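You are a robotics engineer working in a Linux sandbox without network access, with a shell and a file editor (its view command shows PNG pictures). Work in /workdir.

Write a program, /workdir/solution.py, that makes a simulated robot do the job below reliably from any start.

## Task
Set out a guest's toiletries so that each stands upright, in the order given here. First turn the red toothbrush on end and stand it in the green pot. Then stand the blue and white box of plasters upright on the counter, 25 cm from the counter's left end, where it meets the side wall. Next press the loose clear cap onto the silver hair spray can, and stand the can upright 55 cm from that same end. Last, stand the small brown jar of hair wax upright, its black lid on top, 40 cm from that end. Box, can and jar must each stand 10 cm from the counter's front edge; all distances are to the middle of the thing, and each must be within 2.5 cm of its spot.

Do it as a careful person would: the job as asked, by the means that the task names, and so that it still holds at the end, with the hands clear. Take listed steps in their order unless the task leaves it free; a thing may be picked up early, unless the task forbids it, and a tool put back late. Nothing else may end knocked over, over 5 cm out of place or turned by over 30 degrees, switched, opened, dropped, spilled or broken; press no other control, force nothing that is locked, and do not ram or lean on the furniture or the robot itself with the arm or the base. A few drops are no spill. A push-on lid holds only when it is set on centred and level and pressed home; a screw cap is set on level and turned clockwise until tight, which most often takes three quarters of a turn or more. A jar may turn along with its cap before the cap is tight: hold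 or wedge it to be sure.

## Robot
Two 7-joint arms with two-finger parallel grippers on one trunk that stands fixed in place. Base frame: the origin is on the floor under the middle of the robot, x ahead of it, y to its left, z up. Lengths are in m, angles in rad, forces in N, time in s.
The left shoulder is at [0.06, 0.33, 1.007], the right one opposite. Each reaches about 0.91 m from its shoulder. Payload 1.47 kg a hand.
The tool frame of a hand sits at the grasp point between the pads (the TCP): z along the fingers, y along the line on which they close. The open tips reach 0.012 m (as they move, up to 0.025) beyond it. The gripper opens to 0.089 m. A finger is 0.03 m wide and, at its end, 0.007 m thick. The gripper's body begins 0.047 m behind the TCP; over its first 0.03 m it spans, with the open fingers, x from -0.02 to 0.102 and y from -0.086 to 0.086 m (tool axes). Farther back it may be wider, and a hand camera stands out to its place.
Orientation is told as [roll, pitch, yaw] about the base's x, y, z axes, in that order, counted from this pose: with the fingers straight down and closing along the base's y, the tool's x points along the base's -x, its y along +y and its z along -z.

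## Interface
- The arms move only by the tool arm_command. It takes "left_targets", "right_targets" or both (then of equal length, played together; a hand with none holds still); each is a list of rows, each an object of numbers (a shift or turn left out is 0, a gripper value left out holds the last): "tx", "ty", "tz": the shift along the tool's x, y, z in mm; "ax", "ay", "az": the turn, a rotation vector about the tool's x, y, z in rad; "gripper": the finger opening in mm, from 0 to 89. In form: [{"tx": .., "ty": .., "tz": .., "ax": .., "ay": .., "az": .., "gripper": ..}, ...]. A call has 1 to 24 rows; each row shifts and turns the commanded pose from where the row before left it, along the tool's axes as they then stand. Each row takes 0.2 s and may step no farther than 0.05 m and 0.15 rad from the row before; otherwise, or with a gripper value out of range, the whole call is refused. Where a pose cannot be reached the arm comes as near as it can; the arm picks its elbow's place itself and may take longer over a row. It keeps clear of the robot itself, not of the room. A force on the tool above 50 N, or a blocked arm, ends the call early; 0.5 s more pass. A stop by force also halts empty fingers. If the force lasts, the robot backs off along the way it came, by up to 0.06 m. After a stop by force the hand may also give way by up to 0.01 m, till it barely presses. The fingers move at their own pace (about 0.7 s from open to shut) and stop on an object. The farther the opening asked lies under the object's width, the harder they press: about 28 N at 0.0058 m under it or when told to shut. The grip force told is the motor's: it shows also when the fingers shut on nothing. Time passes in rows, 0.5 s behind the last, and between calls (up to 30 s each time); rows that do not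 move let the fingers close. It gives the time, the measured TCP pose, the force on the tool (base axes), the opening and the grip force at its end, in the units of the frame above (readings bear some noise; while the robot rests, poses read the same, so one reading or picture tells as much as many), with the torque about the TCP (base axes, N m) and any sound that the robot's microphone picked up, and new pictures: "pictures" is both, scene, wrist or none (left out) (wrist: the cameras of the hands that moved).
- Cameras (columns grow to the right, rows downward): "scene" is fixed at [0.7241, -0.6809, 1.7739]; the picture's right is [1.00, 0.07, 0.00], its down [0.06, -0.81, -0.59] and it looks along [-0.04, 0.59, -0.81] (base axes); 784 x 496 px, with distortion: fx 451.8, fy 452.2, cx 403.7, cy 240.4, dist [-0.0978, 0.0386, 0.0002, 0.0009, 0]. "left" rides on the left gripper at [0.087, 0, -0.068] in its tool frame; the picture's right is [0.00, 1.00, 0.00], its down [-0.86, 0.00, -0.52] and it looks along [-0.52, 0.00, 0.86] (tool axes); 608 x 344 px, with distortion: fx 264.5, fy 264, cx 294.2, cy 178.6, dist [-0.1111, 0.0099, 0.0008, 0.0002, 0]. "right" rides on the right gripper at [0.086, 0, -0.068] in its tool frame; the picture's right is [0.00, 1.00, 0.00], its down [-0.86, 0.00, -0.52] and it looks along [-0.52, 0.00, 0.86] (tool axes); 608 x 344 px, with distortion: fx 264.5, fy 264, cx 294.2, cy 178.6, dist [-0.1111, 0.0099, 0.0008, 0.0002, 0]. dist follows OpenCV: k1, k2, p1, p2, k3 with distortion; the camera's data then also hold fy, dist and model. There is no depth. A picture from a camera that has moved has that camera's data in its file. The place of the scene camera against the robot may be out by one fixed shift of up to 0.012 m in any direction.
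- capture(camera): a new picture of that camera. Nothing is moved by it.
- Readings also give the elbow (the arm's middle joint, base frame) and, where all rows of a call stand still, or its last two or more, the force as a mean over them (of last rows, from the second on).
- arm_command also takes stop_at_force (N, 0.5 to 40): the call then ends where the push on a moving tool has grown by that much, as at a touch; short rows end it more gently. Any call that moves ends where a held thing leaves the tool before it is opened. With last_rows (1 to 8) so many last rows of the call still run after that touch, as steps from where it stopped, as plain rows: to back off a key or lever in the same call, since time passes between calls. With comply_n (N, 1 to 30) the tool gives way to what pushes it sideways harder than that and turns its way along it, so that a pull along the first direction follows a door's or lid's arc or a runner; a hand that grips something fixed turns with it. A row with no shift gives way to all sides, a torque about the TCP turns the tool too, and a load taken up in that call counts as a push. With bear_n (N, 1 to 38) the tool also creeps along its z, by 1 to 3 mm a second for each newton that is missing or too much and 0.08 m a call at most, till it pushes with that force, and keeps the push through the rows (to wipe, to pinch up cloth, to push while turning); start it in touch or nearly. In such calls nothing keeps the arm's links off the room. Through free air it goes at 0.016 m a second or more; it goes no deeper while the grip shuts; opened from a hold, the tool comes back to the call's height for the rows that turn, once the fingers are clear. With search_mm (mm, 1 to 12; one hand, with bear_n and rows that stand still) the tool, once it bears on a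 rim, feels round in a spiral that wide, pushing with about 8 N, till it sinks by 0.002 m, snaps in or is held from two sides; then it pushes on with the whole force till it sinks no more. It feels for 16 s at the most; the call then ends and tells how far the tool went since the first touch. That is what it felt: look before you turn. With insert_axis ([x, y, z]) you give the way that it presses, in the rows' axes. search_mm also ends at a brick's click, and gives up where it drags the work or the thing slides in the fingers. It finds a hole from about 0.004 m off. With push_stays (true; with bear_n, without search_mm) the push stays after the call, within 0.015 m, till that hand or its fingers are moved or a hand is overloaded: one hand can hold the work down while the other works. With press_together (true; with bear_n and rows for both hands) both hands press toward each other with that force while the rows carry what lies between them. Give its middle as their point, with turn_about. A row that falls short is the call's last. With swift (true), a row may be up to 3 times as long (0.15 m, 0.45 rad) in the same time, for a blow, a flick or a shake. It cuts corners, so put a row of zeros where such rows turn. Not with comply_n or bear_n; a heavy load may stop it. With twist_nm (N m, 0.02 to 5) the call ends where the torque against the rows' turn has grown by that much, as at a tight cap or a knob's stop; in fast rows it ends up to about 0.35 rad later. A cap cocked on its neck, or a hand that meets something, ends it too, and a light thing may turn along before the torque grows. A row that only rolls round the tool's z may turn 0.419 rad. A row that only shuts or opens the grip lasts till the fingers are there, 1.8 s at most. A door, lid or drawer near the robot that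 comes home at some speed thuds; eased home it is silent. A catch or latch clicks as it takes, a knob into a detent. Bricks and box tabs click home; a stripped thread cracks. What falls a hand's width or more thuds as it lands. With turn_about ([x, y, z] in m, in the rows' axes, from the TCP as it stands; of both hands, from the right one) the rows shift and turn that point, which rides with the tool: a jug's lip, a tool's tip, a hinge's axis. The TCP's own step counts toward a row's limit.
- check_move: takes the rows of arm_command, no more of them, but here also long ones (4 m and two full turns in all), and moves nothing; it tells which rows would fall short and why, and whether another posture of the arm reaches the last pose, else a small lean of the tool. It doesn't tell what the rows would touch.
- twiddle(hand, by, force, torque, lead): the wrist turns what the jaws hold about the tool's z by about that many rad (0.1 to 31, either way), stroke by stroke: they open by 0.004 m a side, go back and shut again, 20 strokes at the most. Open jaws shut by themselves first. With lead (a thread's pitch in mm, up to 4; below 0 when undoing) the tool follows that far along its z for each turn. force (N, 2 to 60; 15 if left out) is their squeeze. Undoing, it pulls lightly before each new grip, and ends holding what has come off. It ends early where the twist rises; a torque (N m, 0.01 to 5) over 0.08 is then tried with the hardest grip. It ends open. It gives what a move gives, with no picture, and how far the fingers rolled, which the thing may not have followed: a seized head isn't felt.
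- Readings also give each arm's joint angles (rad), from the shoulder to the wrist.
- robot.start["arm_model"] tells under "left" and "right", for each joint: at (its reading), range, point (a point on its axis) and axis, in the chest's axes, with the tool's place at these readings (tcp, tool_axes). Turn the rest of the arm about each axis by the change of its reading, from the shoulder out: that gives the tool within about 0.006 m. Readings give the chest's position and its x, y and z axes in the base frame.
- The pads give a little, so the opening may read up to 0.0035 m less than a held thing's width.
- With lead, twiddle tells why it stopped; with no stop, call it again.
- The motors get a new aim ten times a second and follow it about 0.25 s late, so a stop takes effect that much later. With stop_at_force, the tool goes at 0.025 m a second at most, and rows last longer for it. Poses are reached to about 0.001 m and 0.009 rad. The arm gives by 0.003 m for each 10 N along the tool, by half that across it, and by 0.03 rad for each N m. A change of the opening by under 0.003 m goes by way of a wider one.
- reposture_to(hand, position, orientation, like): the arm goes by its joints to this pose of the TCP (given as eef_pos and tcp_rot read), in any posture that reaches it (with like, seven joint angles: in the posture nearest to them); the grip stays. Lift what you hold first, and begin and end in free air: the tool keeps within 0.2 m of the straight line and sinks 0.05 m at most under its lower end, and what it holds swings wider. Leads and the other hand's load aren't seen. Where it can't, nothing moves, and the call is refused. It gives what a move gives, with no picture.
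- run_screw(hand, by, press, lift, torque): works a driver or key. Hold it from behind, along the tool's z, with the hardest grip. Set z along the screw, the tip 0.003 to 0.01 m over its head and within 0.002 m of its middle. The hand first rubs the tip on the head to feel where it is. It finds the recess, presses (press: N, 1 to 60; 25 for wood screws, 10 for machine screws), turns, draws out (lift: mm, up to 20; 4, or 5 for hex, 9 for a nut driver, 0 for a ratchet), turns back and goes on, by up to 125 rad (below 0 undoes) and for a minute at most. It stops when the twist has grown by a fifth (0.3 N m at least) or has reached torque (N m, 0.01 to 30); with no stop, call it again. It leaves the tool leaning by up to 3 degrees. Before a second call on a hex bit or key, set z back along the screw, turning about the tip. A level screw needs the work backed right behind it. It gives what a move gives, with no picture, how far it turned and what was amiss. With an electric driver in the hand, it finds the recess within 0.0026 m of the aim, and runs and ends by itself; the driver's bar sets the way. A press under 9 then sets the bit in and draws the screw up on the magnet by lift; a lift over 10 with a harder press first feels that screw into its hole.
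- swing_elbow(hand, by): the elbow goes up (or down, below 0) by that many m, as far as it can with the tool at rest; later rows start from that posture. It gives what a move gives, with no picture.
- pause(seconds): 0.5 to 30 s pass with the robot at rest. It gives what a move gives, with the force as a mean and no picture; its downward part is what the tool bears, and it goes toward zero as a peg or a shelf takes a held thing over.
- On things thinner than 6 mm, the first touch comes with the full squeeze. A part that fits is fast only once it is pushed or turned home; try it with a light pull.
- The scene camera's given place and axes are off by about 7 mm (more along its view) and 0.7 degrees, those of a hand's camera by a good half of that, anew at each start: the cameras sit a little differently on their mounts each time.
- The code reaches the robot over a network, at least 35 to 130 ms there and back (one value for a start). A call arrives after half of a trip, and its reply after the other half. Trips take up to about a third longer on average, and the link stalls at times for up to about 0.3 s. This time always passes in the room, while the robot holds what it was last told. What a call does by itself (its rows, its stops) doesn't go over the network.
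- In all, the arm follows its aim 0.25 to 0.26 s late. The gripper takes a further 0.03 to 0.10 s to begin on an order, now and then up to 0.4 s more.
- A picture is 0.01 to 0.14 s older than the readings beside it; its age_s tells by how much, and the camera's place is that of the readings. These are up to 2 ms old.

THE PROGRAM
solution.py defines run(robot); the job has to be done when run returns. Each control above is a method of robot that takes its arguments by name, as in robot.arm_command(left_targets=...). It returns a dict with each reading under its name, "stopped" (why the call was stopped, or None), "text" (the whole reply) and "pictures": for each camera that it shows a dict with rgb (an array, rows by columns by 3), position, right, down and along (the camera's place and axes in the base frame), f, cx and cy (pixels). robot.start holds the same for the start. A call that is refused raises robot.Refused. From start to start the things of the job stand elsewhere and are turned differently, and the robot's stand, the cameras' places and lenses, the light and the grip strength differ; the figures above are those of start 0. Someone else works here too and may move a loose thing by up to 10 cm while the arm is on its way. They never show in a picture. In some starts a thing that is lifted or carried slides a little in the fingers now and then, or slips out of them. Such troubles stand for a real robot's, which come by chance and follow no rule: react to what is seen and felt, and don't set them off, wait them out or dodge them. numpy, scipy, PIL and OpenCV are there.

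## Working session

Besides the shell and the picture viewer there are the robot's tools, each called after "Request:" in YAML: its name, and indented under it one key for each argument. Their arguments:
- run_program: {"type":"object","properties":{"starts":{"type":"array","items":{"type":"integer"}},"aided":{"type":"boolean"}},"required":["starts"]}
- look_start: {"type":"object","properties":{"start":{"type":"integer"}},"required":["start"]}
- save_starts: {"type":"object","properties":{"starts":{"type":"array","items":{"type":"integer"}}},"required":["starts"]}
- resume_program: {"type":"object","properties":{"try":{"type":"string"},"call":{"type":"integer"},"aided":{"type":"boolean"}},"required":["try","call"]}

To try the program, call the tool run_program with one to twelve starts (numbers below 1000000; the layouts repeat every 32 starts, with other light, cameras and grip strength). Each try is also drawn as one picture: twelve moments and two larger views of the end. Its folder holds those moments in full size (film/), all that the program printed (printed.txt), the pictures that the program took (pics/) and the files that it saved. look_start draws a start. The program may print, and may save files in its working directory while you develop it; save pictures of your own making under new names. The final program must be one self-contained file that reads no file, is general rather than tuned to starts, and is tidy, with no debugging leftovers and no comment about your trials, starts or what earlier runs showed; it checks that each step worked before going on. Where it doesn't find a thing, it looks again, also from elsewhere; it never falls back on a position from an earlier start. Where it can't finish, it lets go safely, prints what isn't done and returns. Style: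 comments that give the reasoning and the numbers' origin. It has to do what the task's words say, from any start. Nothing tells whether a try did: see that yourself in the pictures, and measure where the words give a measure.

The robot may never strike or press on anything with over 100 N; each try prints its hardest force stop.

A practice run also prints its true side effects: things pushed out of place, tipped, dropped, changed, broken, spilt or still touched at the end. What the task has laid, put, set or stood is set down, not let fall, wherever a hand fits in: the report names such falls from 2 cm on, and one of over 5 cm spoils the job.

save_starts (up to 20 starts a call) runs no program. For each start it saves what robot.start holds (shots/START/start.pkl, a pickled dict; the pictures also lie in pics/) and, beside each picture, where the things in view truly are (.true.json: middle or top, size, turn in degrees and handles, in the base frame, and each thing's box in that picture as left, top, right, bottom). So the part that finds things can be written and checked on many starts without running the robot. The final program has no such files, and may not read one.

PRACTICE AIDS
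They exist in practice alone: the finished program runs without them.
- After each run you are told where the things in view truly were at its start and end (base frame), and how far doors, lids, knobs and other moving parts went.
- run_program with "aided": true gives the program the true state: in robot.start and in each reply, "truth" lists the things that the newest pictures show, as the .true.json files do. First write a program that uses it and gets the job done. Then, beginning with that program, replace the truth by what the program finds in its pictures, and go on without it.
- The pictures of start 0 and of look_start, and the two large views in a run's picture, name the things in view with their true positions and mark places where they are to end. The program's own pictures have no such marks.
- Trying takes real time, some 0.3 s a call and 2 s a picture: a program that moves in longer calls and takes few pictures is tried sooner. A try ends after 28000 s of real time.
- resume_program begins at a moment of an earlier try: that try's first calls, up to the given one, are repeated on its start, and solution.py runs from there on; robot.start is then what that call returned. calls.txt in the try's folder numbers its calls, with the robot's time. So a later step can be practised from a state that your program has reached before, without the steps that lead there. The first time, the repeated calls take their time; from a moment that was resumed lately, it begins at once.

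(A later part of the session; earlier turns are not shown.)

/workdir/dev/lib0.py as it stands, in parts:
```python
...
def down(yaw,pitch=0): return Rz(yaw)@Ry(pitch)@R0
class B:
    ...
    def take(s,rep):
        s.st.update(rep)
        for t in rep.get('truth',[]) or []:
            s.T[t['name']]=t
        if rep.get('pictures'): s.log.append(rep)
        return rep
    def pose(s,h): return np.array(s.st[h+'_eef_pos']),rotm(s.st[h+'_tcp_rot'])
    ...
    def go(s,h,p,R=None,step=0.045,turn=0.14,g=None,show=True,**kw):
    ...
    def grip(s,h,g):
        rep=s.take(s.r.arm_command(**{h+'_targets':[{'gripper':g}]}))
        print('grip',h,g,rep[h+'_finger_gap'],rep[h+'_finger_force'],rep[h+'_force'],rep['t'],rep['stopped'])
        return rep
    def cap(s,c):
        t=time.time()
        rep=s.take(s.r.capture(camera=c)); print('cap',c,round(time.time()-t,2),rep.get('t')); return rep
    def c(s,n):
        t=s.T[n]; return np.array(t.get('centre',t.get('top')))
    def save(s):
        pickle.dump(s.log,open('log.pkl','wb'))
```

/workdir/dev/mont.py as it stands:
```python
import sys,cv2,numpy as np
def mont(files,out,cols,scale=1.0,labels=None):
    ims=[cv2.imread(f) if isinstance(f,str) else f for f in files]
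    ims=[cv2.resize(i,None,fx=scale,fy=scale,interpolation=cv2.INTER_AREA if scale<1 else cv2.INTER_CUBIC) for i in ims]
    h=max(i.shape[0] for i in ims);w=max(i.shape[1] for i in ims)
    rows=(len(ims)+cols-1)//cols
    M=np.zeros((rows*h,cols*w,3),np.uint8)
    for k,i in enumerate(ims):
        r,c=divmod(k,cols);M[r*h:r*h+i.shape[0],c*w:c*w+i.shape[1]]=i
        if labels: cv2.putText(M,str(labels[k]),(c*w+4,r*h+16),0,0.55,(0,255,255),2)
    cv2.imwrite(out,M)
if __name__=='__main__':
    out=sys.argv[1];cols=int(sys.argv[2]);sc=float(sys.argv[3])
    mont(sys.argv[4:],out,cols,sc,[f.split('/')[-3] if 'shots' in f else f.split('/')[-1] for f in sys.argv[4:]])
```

View /workdir/dev/m1.png

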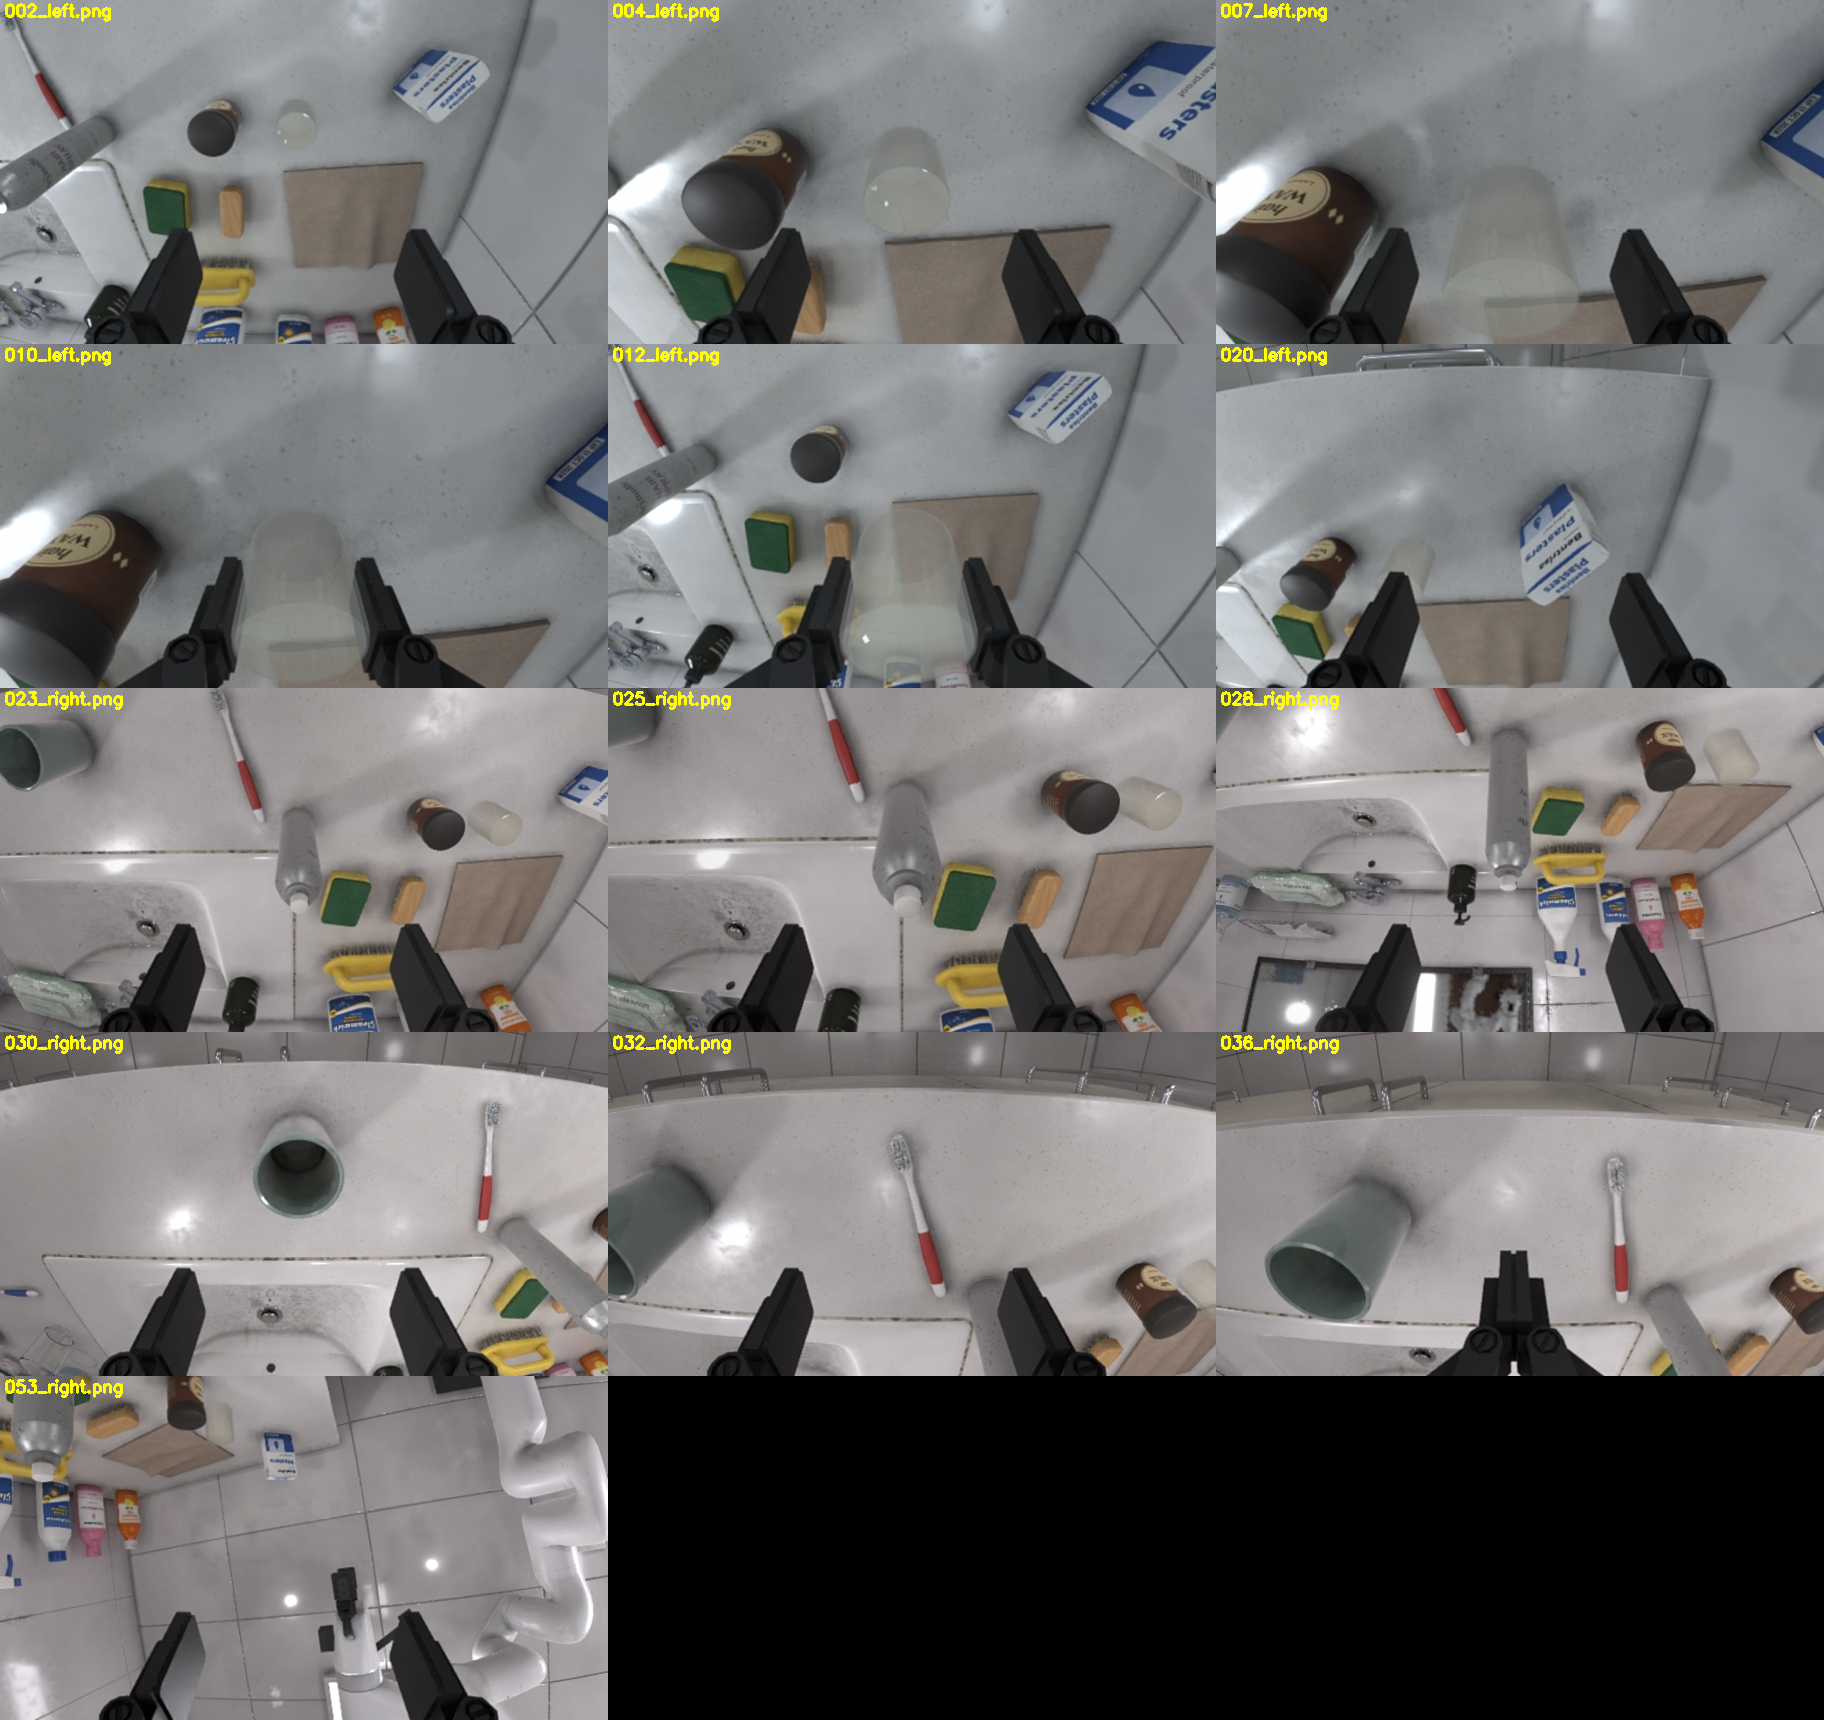

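```bash
cd /workdir; cat > dev/lib1.py <<'E'
def _rows(s,h,p,R=None,step=0.045,turn=0.14,g=None):
    p0,Ra=s.cmd.get(h) or s.pose(h)
    if R is None:R=Ra
    rv=Rot.from_matrix(Ra.T@R).as_rotvec(); d=np.array(p)-p0
    n=max(1,int(np.ceil(max(np.linalg.norm(d)/step,np.linalg.norm(rv)/turn))))
    out=[]
    for i in range(n):
        t=(Ra@Rot.from_rotvec(rv*i/n).as_matrix()).T@d/n*1000
        r=dict(tx=t[0],ty=t[1],tz=t[2],ax=rv[0]/n,ay=rv[1]/n,az=rv[2]/n)
        if g is not None:r['gripper']=g
        out.append({k:float(v) for k,v in r.items()})
    s.cmd[h]=(np.array(p,float),R)
    return out
B.rows=_rows; B.cmd={}
def _pause(s,h,sec=0.5):
    rep=s.take(s.r.pause(seconds=sec)); q,Q=s.pose(h); p,R=s.cmd.get(h) or (q,Q)
    print('  pause err',np.round((q-p)*1000,1),np.round(Rot.from_matrix(Q@R.T).as_rotvec(),3),'F',rep[h+'_force'],'T',rep[h+'_wrist_torque'],rep['t'])
B.pause=_pause
E
cat dev/lib0.py dev/lib1.py > solution.py; cat >> solution.py <<'E'
def run(robot):
    b=B(robot)
    tb=b.c('toothbrush'); pot=b.c('toothbrush pot'); can=b.c('hair spray can'); cap=b.c('hair spray cap'); box=b.c('box of plasters'); jar=b.c('hair wax tin')
    h='left'
    b.go('right',[0.35,-0.45,1.2])
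    b.go(h,[cap[0]-.03,cap[1],1.10],down(0)); b.pause(h); b.pause(h); b.pause(h,2)
    b.go(h,[cap[0],cap[1],0.93],down(0)); b.pause(h); b.pause(h)
    b.go(h,[cap[0]+.001,cap[1],0.93],down(0)); b.pause(h)
    b.go(h,[cap[0]+.001,cap[1]+.001,0.93],down(0)); b.pause(h)
    b.go(h,[cap[0],cap[1],0.93],down(0)); b.pause(h)
    t=time.time(); rep=b.take(robot.reposture_to(hand=h,position=[0.55,0.1,1.1],orientation=[0,0,1.5],like=[0.3,0.3,0,1.2,0,1.6,-1.3])); print(rep['text'],time.time()-t); b.cmd[h]=(np.array([0.55,0.1,1.1]),down(1.5)); b.pause(h); b.pause(h)
    b.go(h,[0.55,0.1,1.08]); b.pause(h)
    print(robot.check_move(left_targets=[dict(tz=300.,az=1.0),dict(az=3.0)])['text'])
    b.go(h,[cap[0],cap[1],0.93],down(0)); b.pause(h)
    b.go(h,[cap[0],cap[1],0.865],down(0),step=0.02); b.pause(h); b.grip(h,40); b.pause(h,1)
    b.go(h,[cap[0],cap[1],1.10]); b.pause(h,2)
    b.go(h,[can[0],can[1],1.09]); b.pause(h); b.cap(h)
    b.go(h,[can[0],can[1],1.06],step=0.01); b.pause(h); b.cap(h)
    rep=b.go(h,[can[0],can[1],1.00],step=0.003,stop_at_force=3); print(rep['text']); b.cmd.pop(h); b.pause(h); b.cap(h); print(b.T['hair spray cap'],b.T['hair spray can'],b.T['spray button'])
    rep=b.take(robot.arm_command(left_targets=[{}]*10,bear_n=20)); print(rep['text']); b.pause(h);  b.cap(h); print(b.T['hair spray cap'],b.T['hair spray can'],b.T['spray button'])
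    p,R=b.pose(h)
    b.go(h,p+[0,0,0.03],step=0.005); b.pause(h,2); b.cap(h); b.cap('scene'); print(b.T['hair spray cap'],b.T['hair spray can'],b.T['spray button'])
    b.save()
E
```

```text
(no output)
```

Request:
run_program:
  starts: [0]
  aided: true

```text
start 0: the program ran to its end; ended at 63 s after 44 calls; force stops 0; side effects: hair spray/cap is still touched; picture: runs/004_start0/film.png
truly, at the start (base frame, m): toothbrush middle [0.555, -0.188, 0.824], turned -165.0 degrees; toothbrush pot top [0.521, -0.435, 0.822], turned 84.0 degrees; box of plasters middle [0.568, 0.338, 0.868], turned -40.0 degrees; short counter top [0.815, 0.17, 0.816], turned -90.0 degrees; hair spray can middle [0.645, -0.111, 0.91], turned -167.0 degrees; hair wax tin middle [0.63, 0.08, 0.85], turned -90.0 degrees; spray button middle [0.645, -0.111, 1.013], slid to -0.0 (shut 0.0, open 0.003); wax tin lid middle [0.63, 0.08, 0.88], turned -90.0 degrees; hair spray cap middle [0.63, 0.18, 0.846], turned -90.0 degrees
truly, at the end (base frame, m): toothbrush middle [0.555, -0.188, 0.824], turned -165.0 degrees; toothbrush pot top [0.521, -0.435, 0.822], turned 84.0 degrees; box of plasters middle [0.568, 0.338, 0.868], turned -40.0 degrees; short counter top [0.815, 0.17, 0.816], turned -90.0 degrees; hair spray can middle [0.645, -0.111, 0.91], turned -167.0 degrees; hair wax tin middle [0.63, 0.08, 0.85], turned -90.0 degrees; hair spray cap middle [0.636, 0.071, 0.957], turned -97.0 degrees; wax tin lid middle [0.63, 0.08, 0.88], turned -90.0 degrees; spray button middle [0.645, -0.111, 1.013], slid to -0.0 (shut 0.0, open 0.003); nail brush middle [0.78, 0.08, 0.833], turned -5.0 degrees; sponge middle [0.78, -0.03, 0.832]; face cloth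 middle [0.815, 0.278, 0.82]; scrubbing brush middle [0.94, 0.023, 0.858], turned -85.0 degrees; top towel drawer middle [0.643, 0.194, 0.657], slid to 0.0 (shut 0.0, open 0.4); toothbrush pot middle [0.521, -0.435, 0.866], turned 84.0 degrees
truly, parts that move: spray button slides from 0 (shut) to 3 (open) mm: -0 at the start, -0 to -0 on the way, -0 at the end; top towel drawer slides from 0 (shut) to 400 (open) mm: 0 at the start, 0 to 0 on the way, 0 at the end; second towel drawer slides from 0 (shut) to 400 (open) mm: 0 at the start, 0 to 0 on the way, 0 at the end
: [0.645, -0.111, 0.91], 'size': [0.046, 0.046, 0.188], 'yaw': -167.0, 'tilt': 0, 'foot_top_z': [0.816, 1.004]} {'name': 'spray button', 'centre': [0.645, -0.111, 1.013], 'handles': [[0.645, -0.111, 1.019]], 'moves': 'slides', 'axis': [0.0, 0.0, -1.0], 'now': -0.0, 'shut_open': [0.0, 0.003]}
t: 57.2
left_eef_pos: [0.6345, 0.0696, 0.9464]
left_tcp_rot: [0.0, 0.0, 0.002]
left_force: [0.1, 0.0, 0.2]
left_mean force: [0.4, -0.08, -0.32]
left_wrist_torque: [-0.02, 0.03, 0.0]
left_finger_gap: 0.0514
left_finger_force: 27.8
left_joint angles: [0.326, 0.585, 0.143, 1.297, -0.084, 1.265, -2.667]
left_elbow: [0.2509, 0.2574, 1.2226]
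right_eef_pos: [0.3542, -0.449, 1.2024]
right_tcp_rot: [0.0, 0.0, 0.0]
right_force: [-0.2, 0.6, -1.0]
right_mean force: [0.06, -0.07, 0.1]
right_wrist_torque: [-0.01, 0.02, 0.0]
right_finger_gap: 0.0886
right_finger_force: 0.1
right_joint angles: [1.105, -0.824, -0.707, 1.716, -0.564, 2.042, -2.841]
right_elbow: [0.0082, -0.5127, 1.2359]
left joints allow a turn about the tool's z of: [0.524, -6.109]
chest position: [0.0, -0.0, 1.007]
chest axes: [[1.0, 0.0, 0.0], [0.0, 1.0, 0.0], [0.0, 0.0, 1.0]]
  pause err [0. 0. 0.] [0. 0. 0.] F [0.6, 0.5, 0.0] T [-0.02, 0.01, -0.03] 58.3
cap left 1.08 None
{'name': 'hair spray cap', 'centre': [0.636, 0.069, 0.927], 'size': [0.052, 0.052, 0.06], 'yaw': -97.0, 'tilt': 0, 'foot_top_z': [0.897, 0.957]} {'name': 'hair spray can', 'centre': [0.645, -0.111, 0.91], 'size': [0.046, 0.046, 0.188], 'yaw': -167.0, 'tilt': 0, 'foot_top_z': [0.816, 1.004]} {'name': 'spray button', 'centre': [0.645, -0.111, 1.013], 'handles': [[0.645, -0.111, 1.019]], 'moves': 'slides', 'axis': [0.0, 0.0, -1.0], 'now': -0.0, 'shut_open': [0.0, 0.003]}
go left [0.634 0.07  0.977] err mm [0.1 1.  0.1] ang None F [0.7, -0.1, -0.4] gap 0.0514 q [0.325, 0.578, 0.148, 1.222, -0.084, 1.346, -2.67] el [0.2482, 0.2583, 1.2262] t 60.4 None 1.83
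  pause err [0.1 1.1 0. ] [-0.     0.002  0.   ] F [-0.1, 0.5, -0.2] T [0.01, 0.0, -0.01] 63.0
cap left 1.01 None
cap scene 1.41 None
{'name': 'hair spray cap', 'centre': [0.636, 0.071, 0.957], 'size': [0.052, 0.052, 0.06], 'yaw': -97.0, 'tilt': 0, 'foot_top_z': [0.927, 0.987]} {'name': 'hair spray can', 'centre': [0.645, -0.111, 0.91], 'size': [0.046, 0.046, 0.188], 'yaw': -167.0, 'tilt': 0, 'foot_top_z': [0.816, 1.004]} {'name': 'spray button', 'centre': [0.645, -0.111, 1.013], 'handles': [[0.645, -0.111, 1.019]], 'moves': 'slides', 'axis': [0.0, 0.0, -1.0], 'now': -0.0, 'shut_open': [0.0, 0.003]}
```

```bash
cd /workdir; d=$(ls -d runs/* | tail -1); grep -v '^right_\|^chest' $d/printed.txt | cut -c1-700;  python3 dev/mont.py dev/m1.png 3 1 $(ls $d/pics/*.png | grep -v 000_)
```

```text
go right [ 0.35 -0.45  1.2 ] err mm [4.1 0.  2. ] ang None F [-0.1, 0.7, 0.1] gap 0.0886 q [1.107, -0.826, -0.71, 1.716, -0.564, 2.042, -2.845] el [0.0041, -0.5115, 1.2359] t 1.8 None 1.01
go left [0.6  0.18 1.1 ] err mm [-0.7 -1.6  6.1] ang 0.0 F [-0.7, -0.9, -0.6] gap 0.0887 q [0.314, 0.325, -0.052, 1.225, 0.017, 1.592, -2.878] el [0.1969, 0.2869, 1.2683] t 4.4 None 1.4
  pause err [-0.7 -1.5  5.9] [0. 0. 0.] F [-0.3, -0.5, 0.0] T [0.0, -0.01, 0.02] 5.5
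  pause err [-0.7 -1.5  5.9] [0. 0. 0.] F [-0.2, 0.1, 0.2] T [0.0, 0.0, 0.0] 6.6
  pause err [-0.7 -1.5  5.9] [0. 0. 0.] F [0.1, 0.7, -0.2] T [0.03, 0.03, -0.02] 9.2
go left [0.63 0.18 0.93] err mm [ 0.9 -1.7  1.8] ang 0.0 F [0.1, -0.4, 1.0] gap 0.0887 q [0.283, 0.435, -0.028, 1.566, 0.014, 1.141, -2.89] el [0.2253, 0.2853, 1.25] t 11.4 None 1.26
  pause err [ 0.9 -1.8  1.8] [0. 0. 0.] F [0.0, 0.9, -0.7] T [0.02, 0.02, 0.01] 12.5
  pause err [ 0.9 -1.8  1.8] [0. 0. 0.] F [0.4, -0.1, -0.8] T [0.03, -0.01, 0.0] 13.6
go left [0.631 0.18  0.93 ] err mm [ 0.7 -0.5  0.6] ang 0.0 F [-0.3, 0.0, -0.1] gap 0.0887 q [0.281, 0.438, -0.028, 1.564, 0.014, 1.14, -2.894] el [0.2262, 0.2862, 1.2512] t 15.2 None 0.86
  pause err [ 0.7 -0.5  0.6] [0. 0. 0.] F [0.6, -0.3, -1.1] T [0.0, -0.02, 0.0] 16.3
go left [0.631 0.181 0.93 ] err mm [-0.2 -0.4  0.7] ang 0.002 F [-1.1, -0.4, 0.3] gap 0.0887 q [0.279, 0.433, -0.03, 1.571, 0.014, 1.136, -2.894] el [0.2248, 0.2827, 1.248] t 17.1 None 0.54
  pause err [-0.2 -0.3  0.2] [0. 0. 0.] F [0.4, 0.7, 0.6] T [0.0, 0.02, 0.02] 18.2
go left [0.63 0.18 0.93] err mm [ 0.8 -0.4  0.2] ang 0.0 F [0.0, -0.6, 0.6] gap 0.0887 q [0.281, 0.435, -0.028, 1.569, 0.012, 1.138, -2.892] el [0.225, 0.2859, 1.2488] t 19.1 None 0.54
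  pause err [ 0.9 -0.3  0.3] [0. 0. 0.] F [-0.6, -0.2, -0.5] T [0.0, 0.02, -0.01] 20.2
t: 22.9
left_eef_pos: [0.5497, 0.0998, 1.1004]
left_tcp_rot: [-0.003, -0.002, 1.499]
left_force: [0.8, 0.4, 0.3]
left_wrist_torque: [-0.02, -0.02, 0.03]
left_finger_gap: 0.0887
left_finger_force: 0.1
left_joint angles: [0.436, 0.237, 0.005, 1.361, -0.003, 1.539, -1.199]
left_elbow: [0.1717, 0.2769, 1.2801]
  pause err [-0.2 -0.1 -0.1] [ 0.002 -0.002 -0.001] F [0.1, 0.9, -0.6] T [0.01, -0.04, 0.0] 24.0
  pause err [-0.2 -0.1  0. ] [ 0.002 -0.002 -0.001] F [0.1, 0.2, -0.2] T [-0.03, -0.01, -0.03] 25.1
go left [0.55 0.1  1.08] err mm [-0.7  0.5 -0.4] ang None F [0.0, -0.4, -0.3] gap 0.0887 q [0.433, 0.223, 0.007, 1.44, -0.003, 1.478, -1.201] el [0.1663, 0.2818, 1.2788] t 26.1 None 0.66
  pause err [-0.9  0.2  0.4] [ 0.002 -0.002 -0.001] F [-0.4, -0.6, -0.6] T [-0.04, 0.0, 0.01] 27.1
left hand would fall short: row 2 (row 2: joint 7 at its end (1 is at the shoulder); short by 0.002 m and 1.379 rad; another posture of the arm reaches the last pose)
go left [0.63 0.18 0.93] err mm [0.1 0.4 1.5] ang 0.0037 F [0.5, 0.4, -0.9] gap 0.0887 q [0.154, 0.429, 0.127, 1.578, -0.061, 1.134, -2.845] el [0.226, 0.2979, 1.2515] t 30.2 None 1.62
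  pause err [-0.1  0.4  1.6] [ 0.002 -0.003  0.003] F [-0.8, 0.1, -0.1] T [-0.01, -0.02, 0.03] 31.4
go left [0.63  0.18  0.865] err mm [-1.4 -0.2  1.3] ang 0.0047 F [0.5, 0.4, 0.1] gap 0.0887 q [0.15, 0.494, 0.129, 1.676, -0.077, 0.974, -2.831] el [0.238, 0.2976, 1.2394] t 32.8 None 0.85
  pause err [-1.6 -0.3  0.9] [ 0.002 -0.003  0.003] F [0.3, 0.0, -0.3] T [-0.02, 0.04, 0.0] 33.9
grip left 40 0.0516 27.9 [0.3, -0.1, 0.2] 35.1 None
  pause err [-1.5 -0.3  1. ] [ 0.002 -0.003  0.003] F [-0.2, -0.1, 0.1] T [0.0, -0.02, 0.02] 36.7
go left [0.63 0.18 1.1 ] err mm [ 1.5  3.2 -1.2] ang None F [0.7, 0.7, -0.8] gap 0.0516 q [0.147, 0.464, 0.166, 1.045, -0.073, 1.637, -2.85] el [0.2365, 0.2971, 1.2468] t 39.3 None 2.35
  pause err [ 1.5  3.1 -0.9] [0.    0.    0.002] F [0.1, -0.4, 0.2] T [0.01, 0.0, 0.0] 41.9
go left [ 0.645 -0.111  1.09 ] err mm [ -8.9 183.3   6.4] ang None F [-0.1, -0.5, -0.6] gap 0.0516 q [0.387, 0.862, 0.152, 0.38, -0.122, 1.902, -2.691] el [0.295, 0.2257, 1.1572] t 43.9 None 1.94
  pause err [ -8.9 183.4   6.4] [0.    0.    0.002] F [-0.5, -0.5, -1.1] T [0.02, 0.0, -0.01] 45.0
cap left 1.21 None
go left [ 0.645 -0.111  1.06 ] err mm [ -9.4 181.    5.2] ang None F [0.2, 0.6, 0.9] gap 0.0514 q [0.363, 0.66, 0.127, 0.831, -0.079, 1.655, -2.683] el [0.2623, 0.2427, 1.2062] t 47.3 None 1.8
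  pause err [ -9.5 181.    5.7] [0.    0.    0.002] F [-0.2, 0.0, -0.8] T [0.02, 0.01, 0.0] 48.4
cap left 0.95 None
go left [ 0.645 -0.111  1.   ] err mm [-10.6 181.    6.2] ang None F [-0.3, -0.3, -1.3] gap 0.0514 q [0.339, 0.583, 0.138, 1.127, -0.077, 1.435, -2.676] el [0.2513, 0.2507, 1.2239] t 53.4 None 3.81
t: 53.4
left_eef_pos: [0.6344, 0.07, 1.0062]
left_tcp_rot: [0.0, 0.0, 0.002]
left_force: [-0.3, -0.3, -1.3]
left_wrist_torque: [0.01, -0.01, 0.04]
left_finger_gap: 0.0514
left_finger_force: 27.8
left_joint angles: [0.339, 0.583, 0.138, 1.127, -0.077, 1.435, -2.676]
left_elbow: [0.2513, 0.2507, 1.2239]
left joints allow a turn about the tool's z of: [0.349, -6.109]
  pause err [0. 0. 0.] [0. 0. 0.] F [-0.3, 0.0, -0.5] T [0.07, -0.01, -0.01] 54.5
cap left 0.97 None
{'name': 'hair spray cap', 'centre': [0.636, 0.07, 0.987], 'size': [0.052, 0.052, 0.06], 'yaw': -97.0, 'tilt': 0, 'foot_top_z': [0.957, 1.017]} {'name': 'hair spray can', 'centre': [0.645, -0.111, 0.91], 'size': [0.046, 0.046, 0.188], 'yaw': -167.0, 'tilt': 0, 'foot_top_z': [0.816, 1.004]} {'name': 'spray button', 'centre': [0.645, -0.111, 1.013], 'handles': [[0.645, -0.111, 1.019]], 'moves': 'slides', 'axis': [0.0, 0.0, -1.0], 'now': -0.0, 'shut_open': [0.0, 0.003]}
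t: 57.2
left_eef_pos: [0.6345, 0.0696, 0.9464]
left_tcp_rot: [0.0, 0.0, 0.002]
left_force: [0.1, 0.0, 0.2]
left_mean force: [0.4, -0.08, -0.32]
left_wrist_torque: [-0.02, 0.03, 0.0]
left_finger_gap: 0.0514
left_finger_force: 27.8
left_joint angles: [0.326, 0.585, 0.143, 1.297, -0.084, 1.265, -2.667]
left_elbow: [0.2509, 0.2574, 1.2226]
left joints allow a turn about the tool's z of: [0.524, -6.109]
  pause err [0. 0. 0.] [0. 0. 0.] F [0.6, 0.5, 0.0] T [-0.02, 0.01, -0.03] 58.3
cap left 1.08 None
{'name': 'hair spray cap', 'centre': [0.636, 0.069, 0.927], 'size': [0.052, 0.052, 0.06], 'yaw': -97.0, 'tilt': 0, 'foot_top_z': [0.897, 0.957]} {'name': 'hair spray can', 'centre': [0.645, -0.111, 0.91], 'size': [0.046, 0.046, 0.188], 'yaw': -167.0, 'tilt': 0, 'foot_top_z': [0.816, 1.004]} {'name': 'spray button', 'centre': [0.645, -0.111, 1.013], 'handles': [[0.645, -0.111, 1.019]], 'moves': 'slides', 'axis': [0.0, 0.0, -1.0], 'now': -0.0, 'shut_open': [0.0, 0.003]}
go left [0.634 0.07  0.977] err mm [0.1 1.  0.1] ang None F [0.7, -0.1, -0.4] gap 0.0514 q [0.325, 0.578, 0.148, 1.222, -0.084, 1.346, -2.67] el [0.2482, 0.2583, 1.2262] t 60.4 None 1.83
  pause err [0.1 1.1 0. ] [-0.     0.002  0.   ] F [-0.1, 0.5, -0.2] T [0.01, 0.0, -0.01] 63.0
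cap left 1.01 None
cap scene 1.41 None
{'name': 'hair spray cap', 'centre': [0.636, 0.071, 0.957], 'size': [0.052, 0.052, 0.06], 'yaw': -97.0, 'tilt': 0, 'foot_top_z': [0.927, 0.987]} {'name': 'hair spray can', 'centre': [0.645, -0.111, 0.91], 'size': [0.046, 0.046, 0.188], 'yaw': -167.0, 'tilt': 0, 'foot_top_z': [0.816, 1.004]} {'name': 'spray button', 'centre': [0.645, -0.111, 1.013], 'handles': [[0.645, -0.111, 1.019]], 'moves': 'slides', 'axis': [0.0, 0.0, -1.0], 'now': -0.0, 'shut_open': [0.0, 0.003]}
```

View /workdir/dev/m1.png

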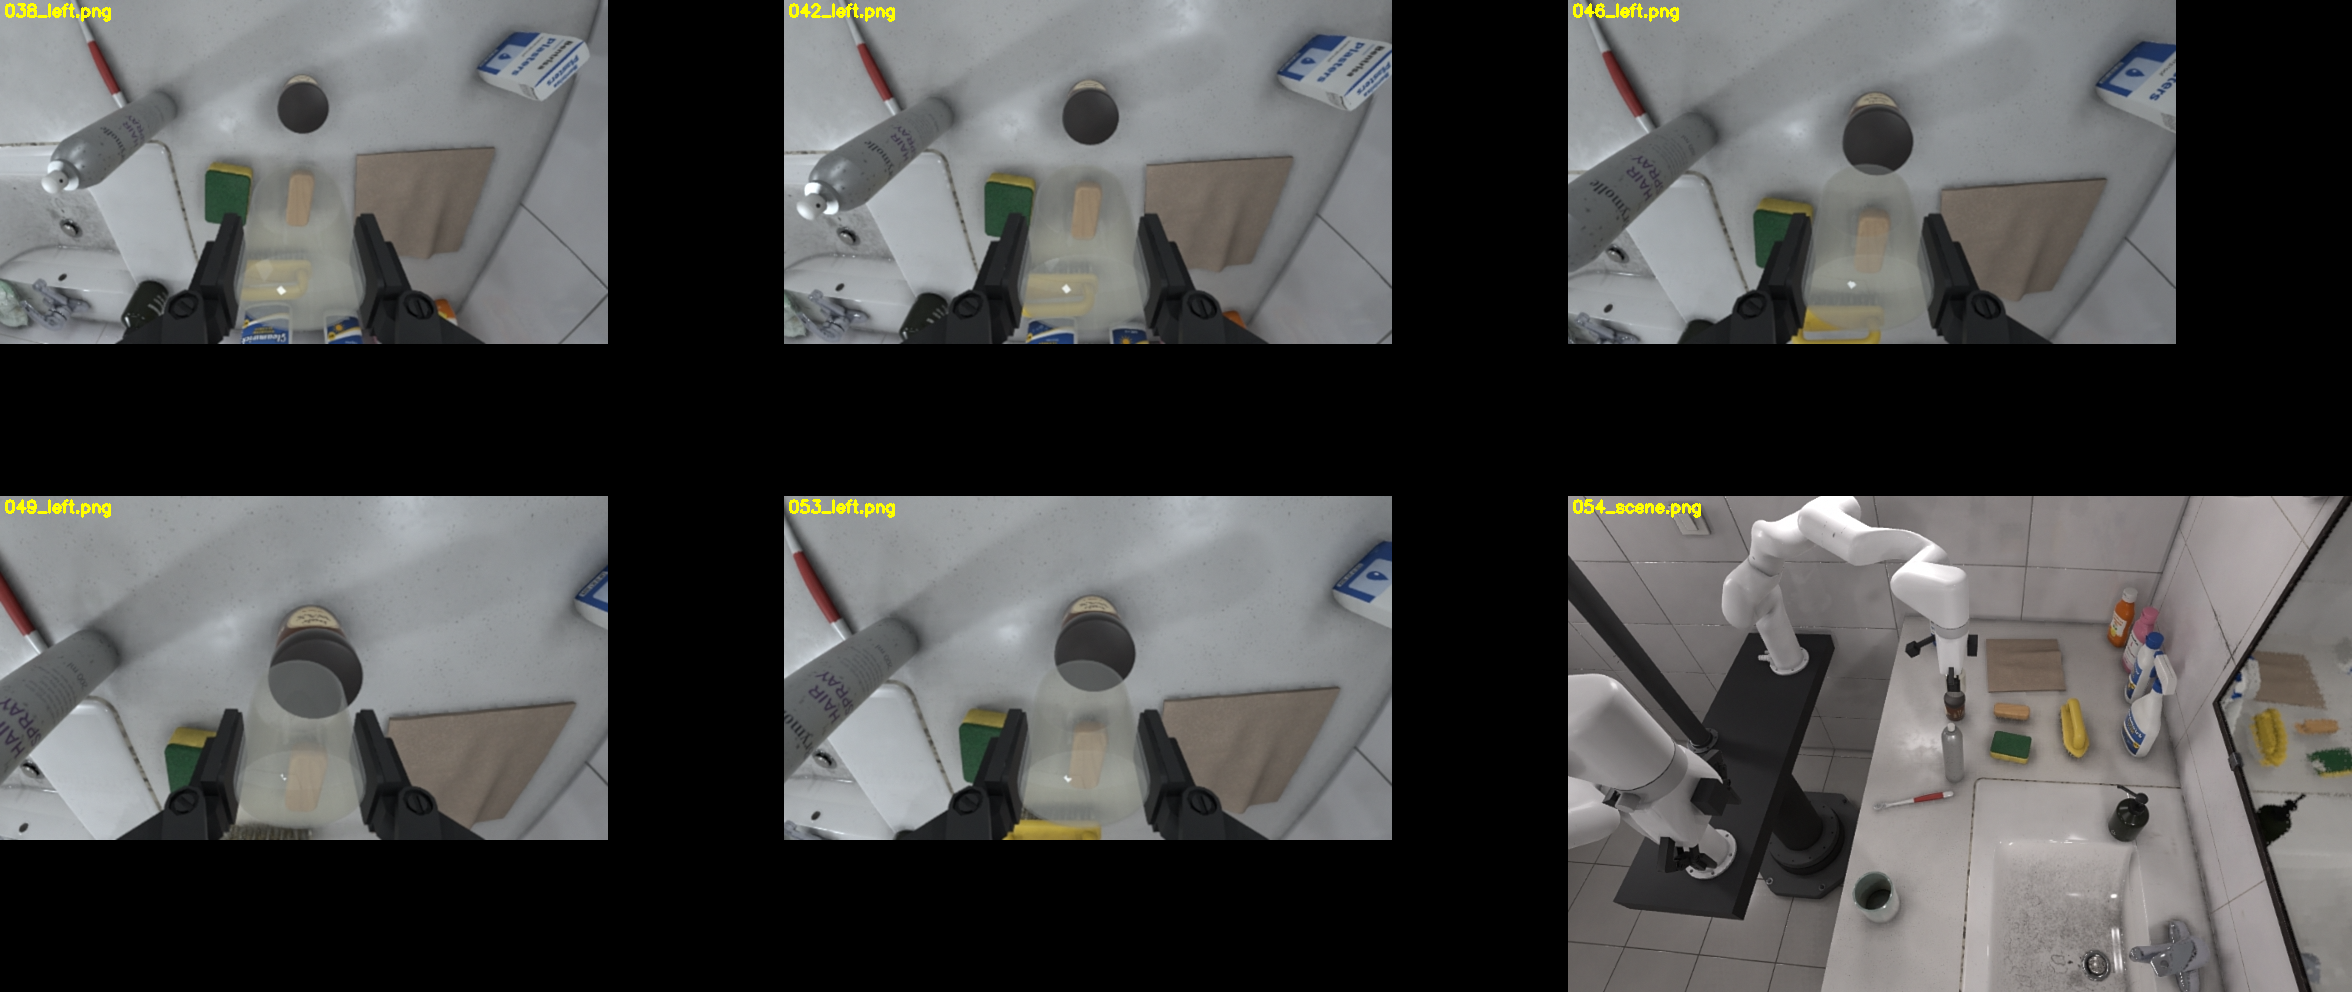

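```bash
cd /workdir; cat > dev/kin_test.py <<'E'
import numpy as np,pickle,re,sys
from scipy.spatial.transform import Rotation as Rot
s=pickle.load(open('shots/0/start.pkl','rb'))
class Arm:
    def __init__(a,m):
        a.q0=np.array(m['at']);a.P=np.array(m['point'])+[0,0,1.007];a.A=np.array(m['axis']);a.A/=np.linalg.norm(a.A,axis=1)[:,None]
        a.t=np.array(m['tcp'])+[0,0,1.007];a.R=np.array(m['tool_axes']).T;a.rng=np.array(m['range'])
    def fk(a,q):
        R=np.eye(3);t=np.zeros(3);P=[];A=[]
        for i in range(7):
            p=R@a.P[i]+t;ax=R@a.A[i];P.append(p);A.append(ax)
            Q=Rot.from_rotvec(ax*(q[i]-a.q0[i])).as_matrix()
            R=Q@R;t=Q@(t-p)+p
        return R@a.t+t,R@a.R,np.array(P),np.array(A)
    def step(a,q,p,R):
        for _ in range(6):
            x,X,P,A=a.fk(q)
            e=np.r_[p-x,Rot.from_matrix(R@X.T).as_rotvec()]
            J=np.vstack([np.cross(A,x-P).T,A.T])
            q=q+J.T@np.linalg.solve(J@J.T+1e-5*np.eye(6),e)
        return q
for run in ['003','004']:
  for h in ['left','right']:
    a=Arm(s['arm_model'][h]); q=a.q0.copy()
    for l in open(f'runs/{run}_start0/printed.txt'):
        if l.startswith('go '+h):
            q1=np.array(eval(re.search(r' q (\[.*?\])',l).group(1))); el=np.array(eval(re.search(r' el (\[.*?\])',l).group(1)))
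            tg=np.fromstring(re.search(r'\[(.*?)\]',l).group(1),sep=' ')+np.fromstring(re.search(r'mm \[(.*?)\]',l).group(1),sep=' ')/1000
            p0,R0,_,_=a.fk(q);p1,R1,P,_=a.fk(q1); rv=Rot.from_matrix(R1@R0.T).as_rotvec()
            qq=q.copy()
            for u in np.linspace(0,1,12)[1:]: qq=a.step(qq,p0+(p1-p0)*u,Rot.from_rotvec(rv*u).as_matrix()@R0)
            print(h,'fkerr',np.round((p1-tg)*1000),'dq',np.round(qq-q1,2),'moved',np.round(np.abs(q1-q).max(),2),'elbow',np.round((a.fk(qq)[2][3]-P[3])*1000), np.round((P[3]-el)*1000))
            q=q1
a=Arm(s['arm_model']['right'])
p,R,P,A=a.fk(np.zeros(7));print(np.round(P,3),np.round(A,2),p,R)
a=Arm(s['arm_model']['left'])
p,R,P,A=a.fk(np.zeros(7));print(np.round(P,3),np.round(A,2),p,R)
E
python3 dev/kin_test.py
```

```text
left fkerr [-0. -1. -0.] dq [ 0.01  0.   -0.01 -0.    0.    0.   -0.  ] moved 0.69 elbow [-0. -1. -0.] [-1. -1. -3.]
left fkerr [-0.  0. -0.] dq [ 0.02  0.   -0.03 -0.    0.01  0.   -0.01] moved 0.47 elbow [-1. -2. -0.] [-1. -0.  1.]
left fkerr [ 0.  1. -0.] dq [-0.03 -0.    0.03  0.   -0.02 -0.    0.01] moved 0.15 elbow [1. 3. 0.] [ 0.  1. -0.]
left fkerr [-0.  0.  0.] dq [ 0.03  0.   -0.04 -0.    0.02  0.   -0.01] moved 0.66 elbow [-1. -2. -0.] [-1. -1.  2.]
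left fkerr [-0. -0.  0.] dq [-0.01 -0.    0.02  0.   -0.01 -0.    0.01] moved 0.64 elbow [0. 2. 0.] [-0. -1. -1.]
left fkerr [-0. -0.  0.] dq [ 0.  0. -0. -0.  0.  0. -0.] moved 0.02 elbow [-0. -0. -0.] [-4. -1. -2.]
left fkerr [0. 0. 1.] dq [ 0.03  0.   -0.04 -0.    0.02  0.   -0.01] moved 0.64 elbow [-1. -2. -0.] [-1. -0.  0.]
left fkerr [-0. -0. -0.] dq [-0.33  0.    0.32  0.    0.02 -0.   -0.01] moved 0.9 elbow [-0. -4.  0.] [ 1. -0. -2.]
left fkerr [0. 0. 1.] dq [ 0.01 -0.   -0.01 -0.   -0.    0.    0.  ] moved 0.43 elbow [ 0.  1. -0.] [-2. -2.  2.]
right fkerr [ 0. -1. -0.] dq [ 0.04  0.02 -0.08 -0.    0.04  0.01 -0.02] moved 0.99 elbow [-1.  5. -2.] [-1. -2.  3.]
right fkerr [ 1. -1.  0.] dq [-0.01 -0.01  0.03  0.   -0.02 -0.01  0.01] moved 0.18 elbow [ 0. -2.  1.] [-0. -0.  0.]
right fkerr [ 0. -0.  0.] dq [ 0.04 -0.01 -0.03 -0.   -0.02  0.01  0.01] moved 1.2 elbow [ 3. -3. -1.] [-1.  0. -1.]
right fkerr [ 0.  0. -0.] dq [-0.04  0.1  -0.03  0.01  0.09 -0.05 -0.07] moved 0.75 elbow [-4. 22. 13.] [ 1.  1. -1.]
right fkerr [ 0. -0. -0.] dq [ 0.   -0.01  0.   -0.   -0.01  0.    0.01] moved 0.39 elbow [ 1. -2. -1.] [ 2.  2. -1.]
right fkerr [1. 1. 0.] dq [-0.01  0.01  0.    0.    0.01 -0.   -0.01] moved 0.38 elbow [-1.  2.  1.] [0. 1. 2.]
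right fkerr [-0. -0. -0.] dq [ 0.   -0.01  0.   -0.   -0.01  0.01  0.01] moved 0.33 elbow [ 0. -2. -1.] [ 1. -2. -0.]
right fkerr [0. 0. 0.] dq [ 0.  0. -0.  0.  0. -0. -0.] moved 0.09 elbow [-0.  1.  0.] [-0. -0. -1.]
right fkerr [-0. -1. -0.] dq [-0.  0. -0.  0.  0. -0. -0.] moved 0.1 elbow [-0.  0.  0.] [-1.  1.  2.]
right fkerr [ 1. -0.  0.] dq [ 0.  0. -0.  0.  0. -0. -0.] moved 0.09 elbow [-0.  0.  0.] [ 1. -2.  2.]
right fkerr [ 0. -0.  0.] dq [-0.  0. -0.  0.  0. -0. -0.] moved 0.08 elbow [-0.  0.  0.] [0. 2. 1.]
right fkerr [ 0. -1. -0.] dq [ 0.  0. -0.  0.  0. -0. -0.] moved 0.1 elbow [-0.  1.  0.] [ 0. -2.  0.]
right fkerr [-0. -0. -0.] dq [ 0. -0.  0. -0. -0.  0.  0.] moved 0.12 elbow [ 0. -0. -0.] [0. 0. 2.]
right fkerr [-0.  0. -0.] dq [ 0.  0. -0.  0.  0. -0. -0.] moved 0.16 elbow [-0.  1.  0.] [ 1. -2.  0.]
right fkerr [-0. -0. -1.] dq [-0.  0.  0.  0.  0. -0. -0.] moved 0.86 elbow [-0.  0.  0.] [ 1. -1.  0.]
right fkerr [-0.  0.  0.] dq [-0.59  0.63 -0.37  0.08  0.66 -0.64 -0.4 ] moved 1.47 elbow [-126.  -85.  169.] [ 3. -1.  1.]
left fkerr [-0. -1. -0.] dq [ 0.01  0.   -0.01 -0.    0.    0.   -0.  ] moved 0.67 elbow [-0. -0. -0.] [ 0.  1. -0.]
left fkerr [-0. -1. -0.] dq [ 0.02  0.   -0.03 -0.    0.01  0.   -0.01] moved 0.45 elbow [-1. -2. -0.] [-1. -2.  1.]
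left fkerr [-0. -1.  0.] dq [ 0.  0. -0. -0.  0.  0. -0.] moved 0.0 elbow [-0. -0. -0.] [-1. -2. -1.]
left fkerr [1. 1. 0.] dq [-0. -0.  0.  0. -0. -0.  0.] moved 0.01 elbow [0. 0. 0.] [-0.  2.  3.]
left fkerr [ 0. -0.  0.] dq [ 0.  0. -0. -0.  0.  0. -0.] moved 0.0 elbow [-0. -0. -0.] [-0. -2.  2.]
left fkerr [-0.  0.  1.] dq [ 0.13  0.   -0.15 -0.    0.03  0.   -0.02] moved 1.69 elbow [-3. -6. -0.] [-1. -1.  2.]
left fkerr [0. 0. 1.] dq [ 0.02 -0.   -0.03  0.    0.01 -0.   -0.01] moved 1.64 elbow [-1. -2.  0.] [ 0. -0.  0.]
left fkerr [-0.  1. -0.] dq [ 0.01 -0.   -0.01  0.    0.   -0.   -0.  ] moved 0.16 elbow [-0. -1.  0.] [ 4. -2.  1.]
left fkerr [-0. -1.  1.] dq [ 0.02 -0.   -0.03  0.    0.01 -0.   -0.01] moved 0.66 elbow [-0. -2.  0.] [-2. -2. -1.]
left fkerr [ 0.  0. -0.] dq [-0.01 -0.02  0.02  0.04 -0.01 -0.02  0.  ] moved 0.66 elbow [-3.  2.  5.] [-1.  0.  1.]
left fkerr [-0. -0.  0.] dq [ 0.07  0.46  0.03 -0.86 -0.08  0.39 -0.03] moved 0.45 elbow [  53.  -43. -120.] [2. 3. 0.]
left fkerr [-0. -0.  1.] dq [ 0.   -0.   -0.01  0.    0.   -0.   -0.  ] moved 0.3 elbow [-0. -1.  0.] [-1.  4. -1.]
left fkerr [ 1. -0. -0.] dq [ 0.01 -0.   -0.01  0.    0.01 -0.   -0.  ] moved 0.09 elbow [-0. -1.  0.] [ 2. -1. -2.]
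right fkerr [ 0.  0. -0.] dq [ 0. -0. -0. -0. -0.  0.  0.] moved 0.43 elbow [ 0. -1. -0.] [ 2. -2. -1.]
[[ 0.06  -0.33   1.007]
 [ 0.06  -0.33   1.007]
 [ 0.06  -0.33   1.3  ]
 [ 0.113 -0.33   1.3  ]
 [ 0.035 -0.33   1.643]
 [ 0.035 -0.33   1.643]
 [-0.041 -0.33   1.74 ]] [[ 0.  0.  1.]
 [ 0.  1.  0.]
 [ 0.  0.  1.]
 [ 0.  1. -0.]
 [ 0.  0.  1.]
 [ 0.  1.  0.]
 [ 0. -0.  1.]] [-0.04073812 -0.33003053  1.88941768] [[-1.00000002e+00 -9.45562325e-05  2.07458767e-04]
 [ 9.46219442e-05 -1.00000004e+00 -1.17094853e-04]
 [ 2.07499839e-04 -1.17045234e-04  1.00000006e+00]]
[[ 0.06   0.33   1.007]
 [ 0.06   0.33   1.007]
 [ 0.06   0.33   1.3  ]
 [ 0.112  0.33   1.3  ]
 [ 0.035  0.33   1.642]
 [ 0.035  0.33   1.642]
 [-0.041  0.33   1.739]] [[ 0.  0. -1.]
 [ 0.  1.  0.]
 [ 0.  0. -1.]
 [ 0.  1.  0.]
 [ 0.  0. -1.]
 [-0.  1.  0.]
 [ 0.  0. -1.]] [-0.04117324  0.32991456  1.88924995] [[-9.99999983e-01  8.41874398e-05 -1.93715008e-04]
 [-8.41805174e-05 -1.00000000e+00 -3.57429107e-05]
 [-1.93718017e-04 -3.57266030e-05  9.99999981e-01]]
```

```bash
cd /workdir; cat > dev/lib2.py <<'E'
def RR(h,t): 
    x=np.array([np.cos(t)*np.cos(h),np.cos(t)*np.sin(h),np.sin(t)]); z=np.array([np.sin(t)*np.cos(h),np.sin(t)*np.sin(h),-np.cos(t)])
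    return np.c_[x,np.cross(z,x),z]
def _settle(s,h,n=3):
    for i in range(n):
        p,R=s.cmd[h]; q,Q=s.pose(h)
        if np.linalg.norm(q-p)<0.0006: break
        s.take(s.r.arm_command(**{h+'_targets':[{}]}))
        print('   settle',np.round((s.pose(h)[0]-p)*1000,1))
B.settle=_settle
def short(rep): return [l for l in rep['text'].split('\n') if not l.startswith(('t:','left','right','chest'))]
def pr(b,*names):
    for n in names:
        t=b.T[n]; print('   ',n,t.get('centre'),t.get('tilt'),t.get('foot_top_z'),t.get('now'))
E
cat dev/lib0.py dev/lib1.py dev/lib2.py > solution.py; cat >> solution.py <<'E'
def run(robot):
    b=B(robot)
    can=b.c('hair spray can'); cap=b.c('hair spray cap')
    # geometry pictures
    b.go('right',[0.45,-0.3,1.15],RR(np.pi/2,0)); b.go('right',[0.45,-0.25,1.12],RR(0,0))
    b.go('left',[0.4,0.2,1.2],RR(-np.pi/2,0)); b.go('left',[0.45,0.02,1.18],RR(-np.pi/2,1.2));
    b.go('left',[0.45,0.02,1.2],RR(-np.pi/2,1.9)); b.cap('left')
    b.go('right',[0.45,-0.25,1.12],RR(np.pi/2,0)); b.cap('left')
    b.go('right',[0.45,-0.25,1.12],RR(0,0)); b.go('right',[0.45,-0.25,1.12],RR(-np.pi/2,0)); b.cap('left')
    b.grip('right',45); b.cap('left'); b.grip('right',10); b.cap('left'); b.cap('scene')
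    b.go('right',[0.35,-0.45,1.2],RR(0,0))
    h='left'
    b.go(h,[0.45,0.15,1.2],RR(-np.pi/2,0))
    b.go(h,[cap[0],cap[1],0.93],RR(0,0)); b.settle(h)
    b.go(h,[cap[0],cap[1],0.865],step=0.02); b.settle(h); b.grip(h,40)
    b.go(h,[cap[0],cap[1],1.10]); b.cap(h); pr(b,'hair spray cap'); off=b.c('hair spray cap')-b.pose(h)[0]; print(off)
    b.go(h,[can[0]-off[0],can[1]-off[1],1.09]); b.settle(h); b.cap(h)
    b.go(h,[can[0]-off[0],can[1]-off[1],1.06],step=0.01); b.settle(h); b.cap(h)
    rep=b.go(h,[can[0]-off[0],can[1]-off[1],1.00],step=0.003,stop_at_force=3); print(short(rep)); b.cmd.pop(h); b.pause(h); b.cap(h); pr(b,'hair spray cap','hair spray can','spray button')
    for f in (8,15,25):
        rep=b.take(robot.arm_command(left_targets=[{}]*10,bear_n=f)); print(f,short(rep),rep['left_mean force'],rep['left_eef_pos']); b.pause(h);  b.cap(h); pr(b,'hair spray cap','hair spray can','spray button')
    p,R=b.pose(h)
    b.go(h,p+[0,0,0.02],step=0.005); b.pause(h,2); print(b.st['left_mean force']); b.cap(h); b.cap('scene');  pr(b,'hair spray cap','hair spray can','spray button')
    b.save()
E
```

```text
(no output)
```

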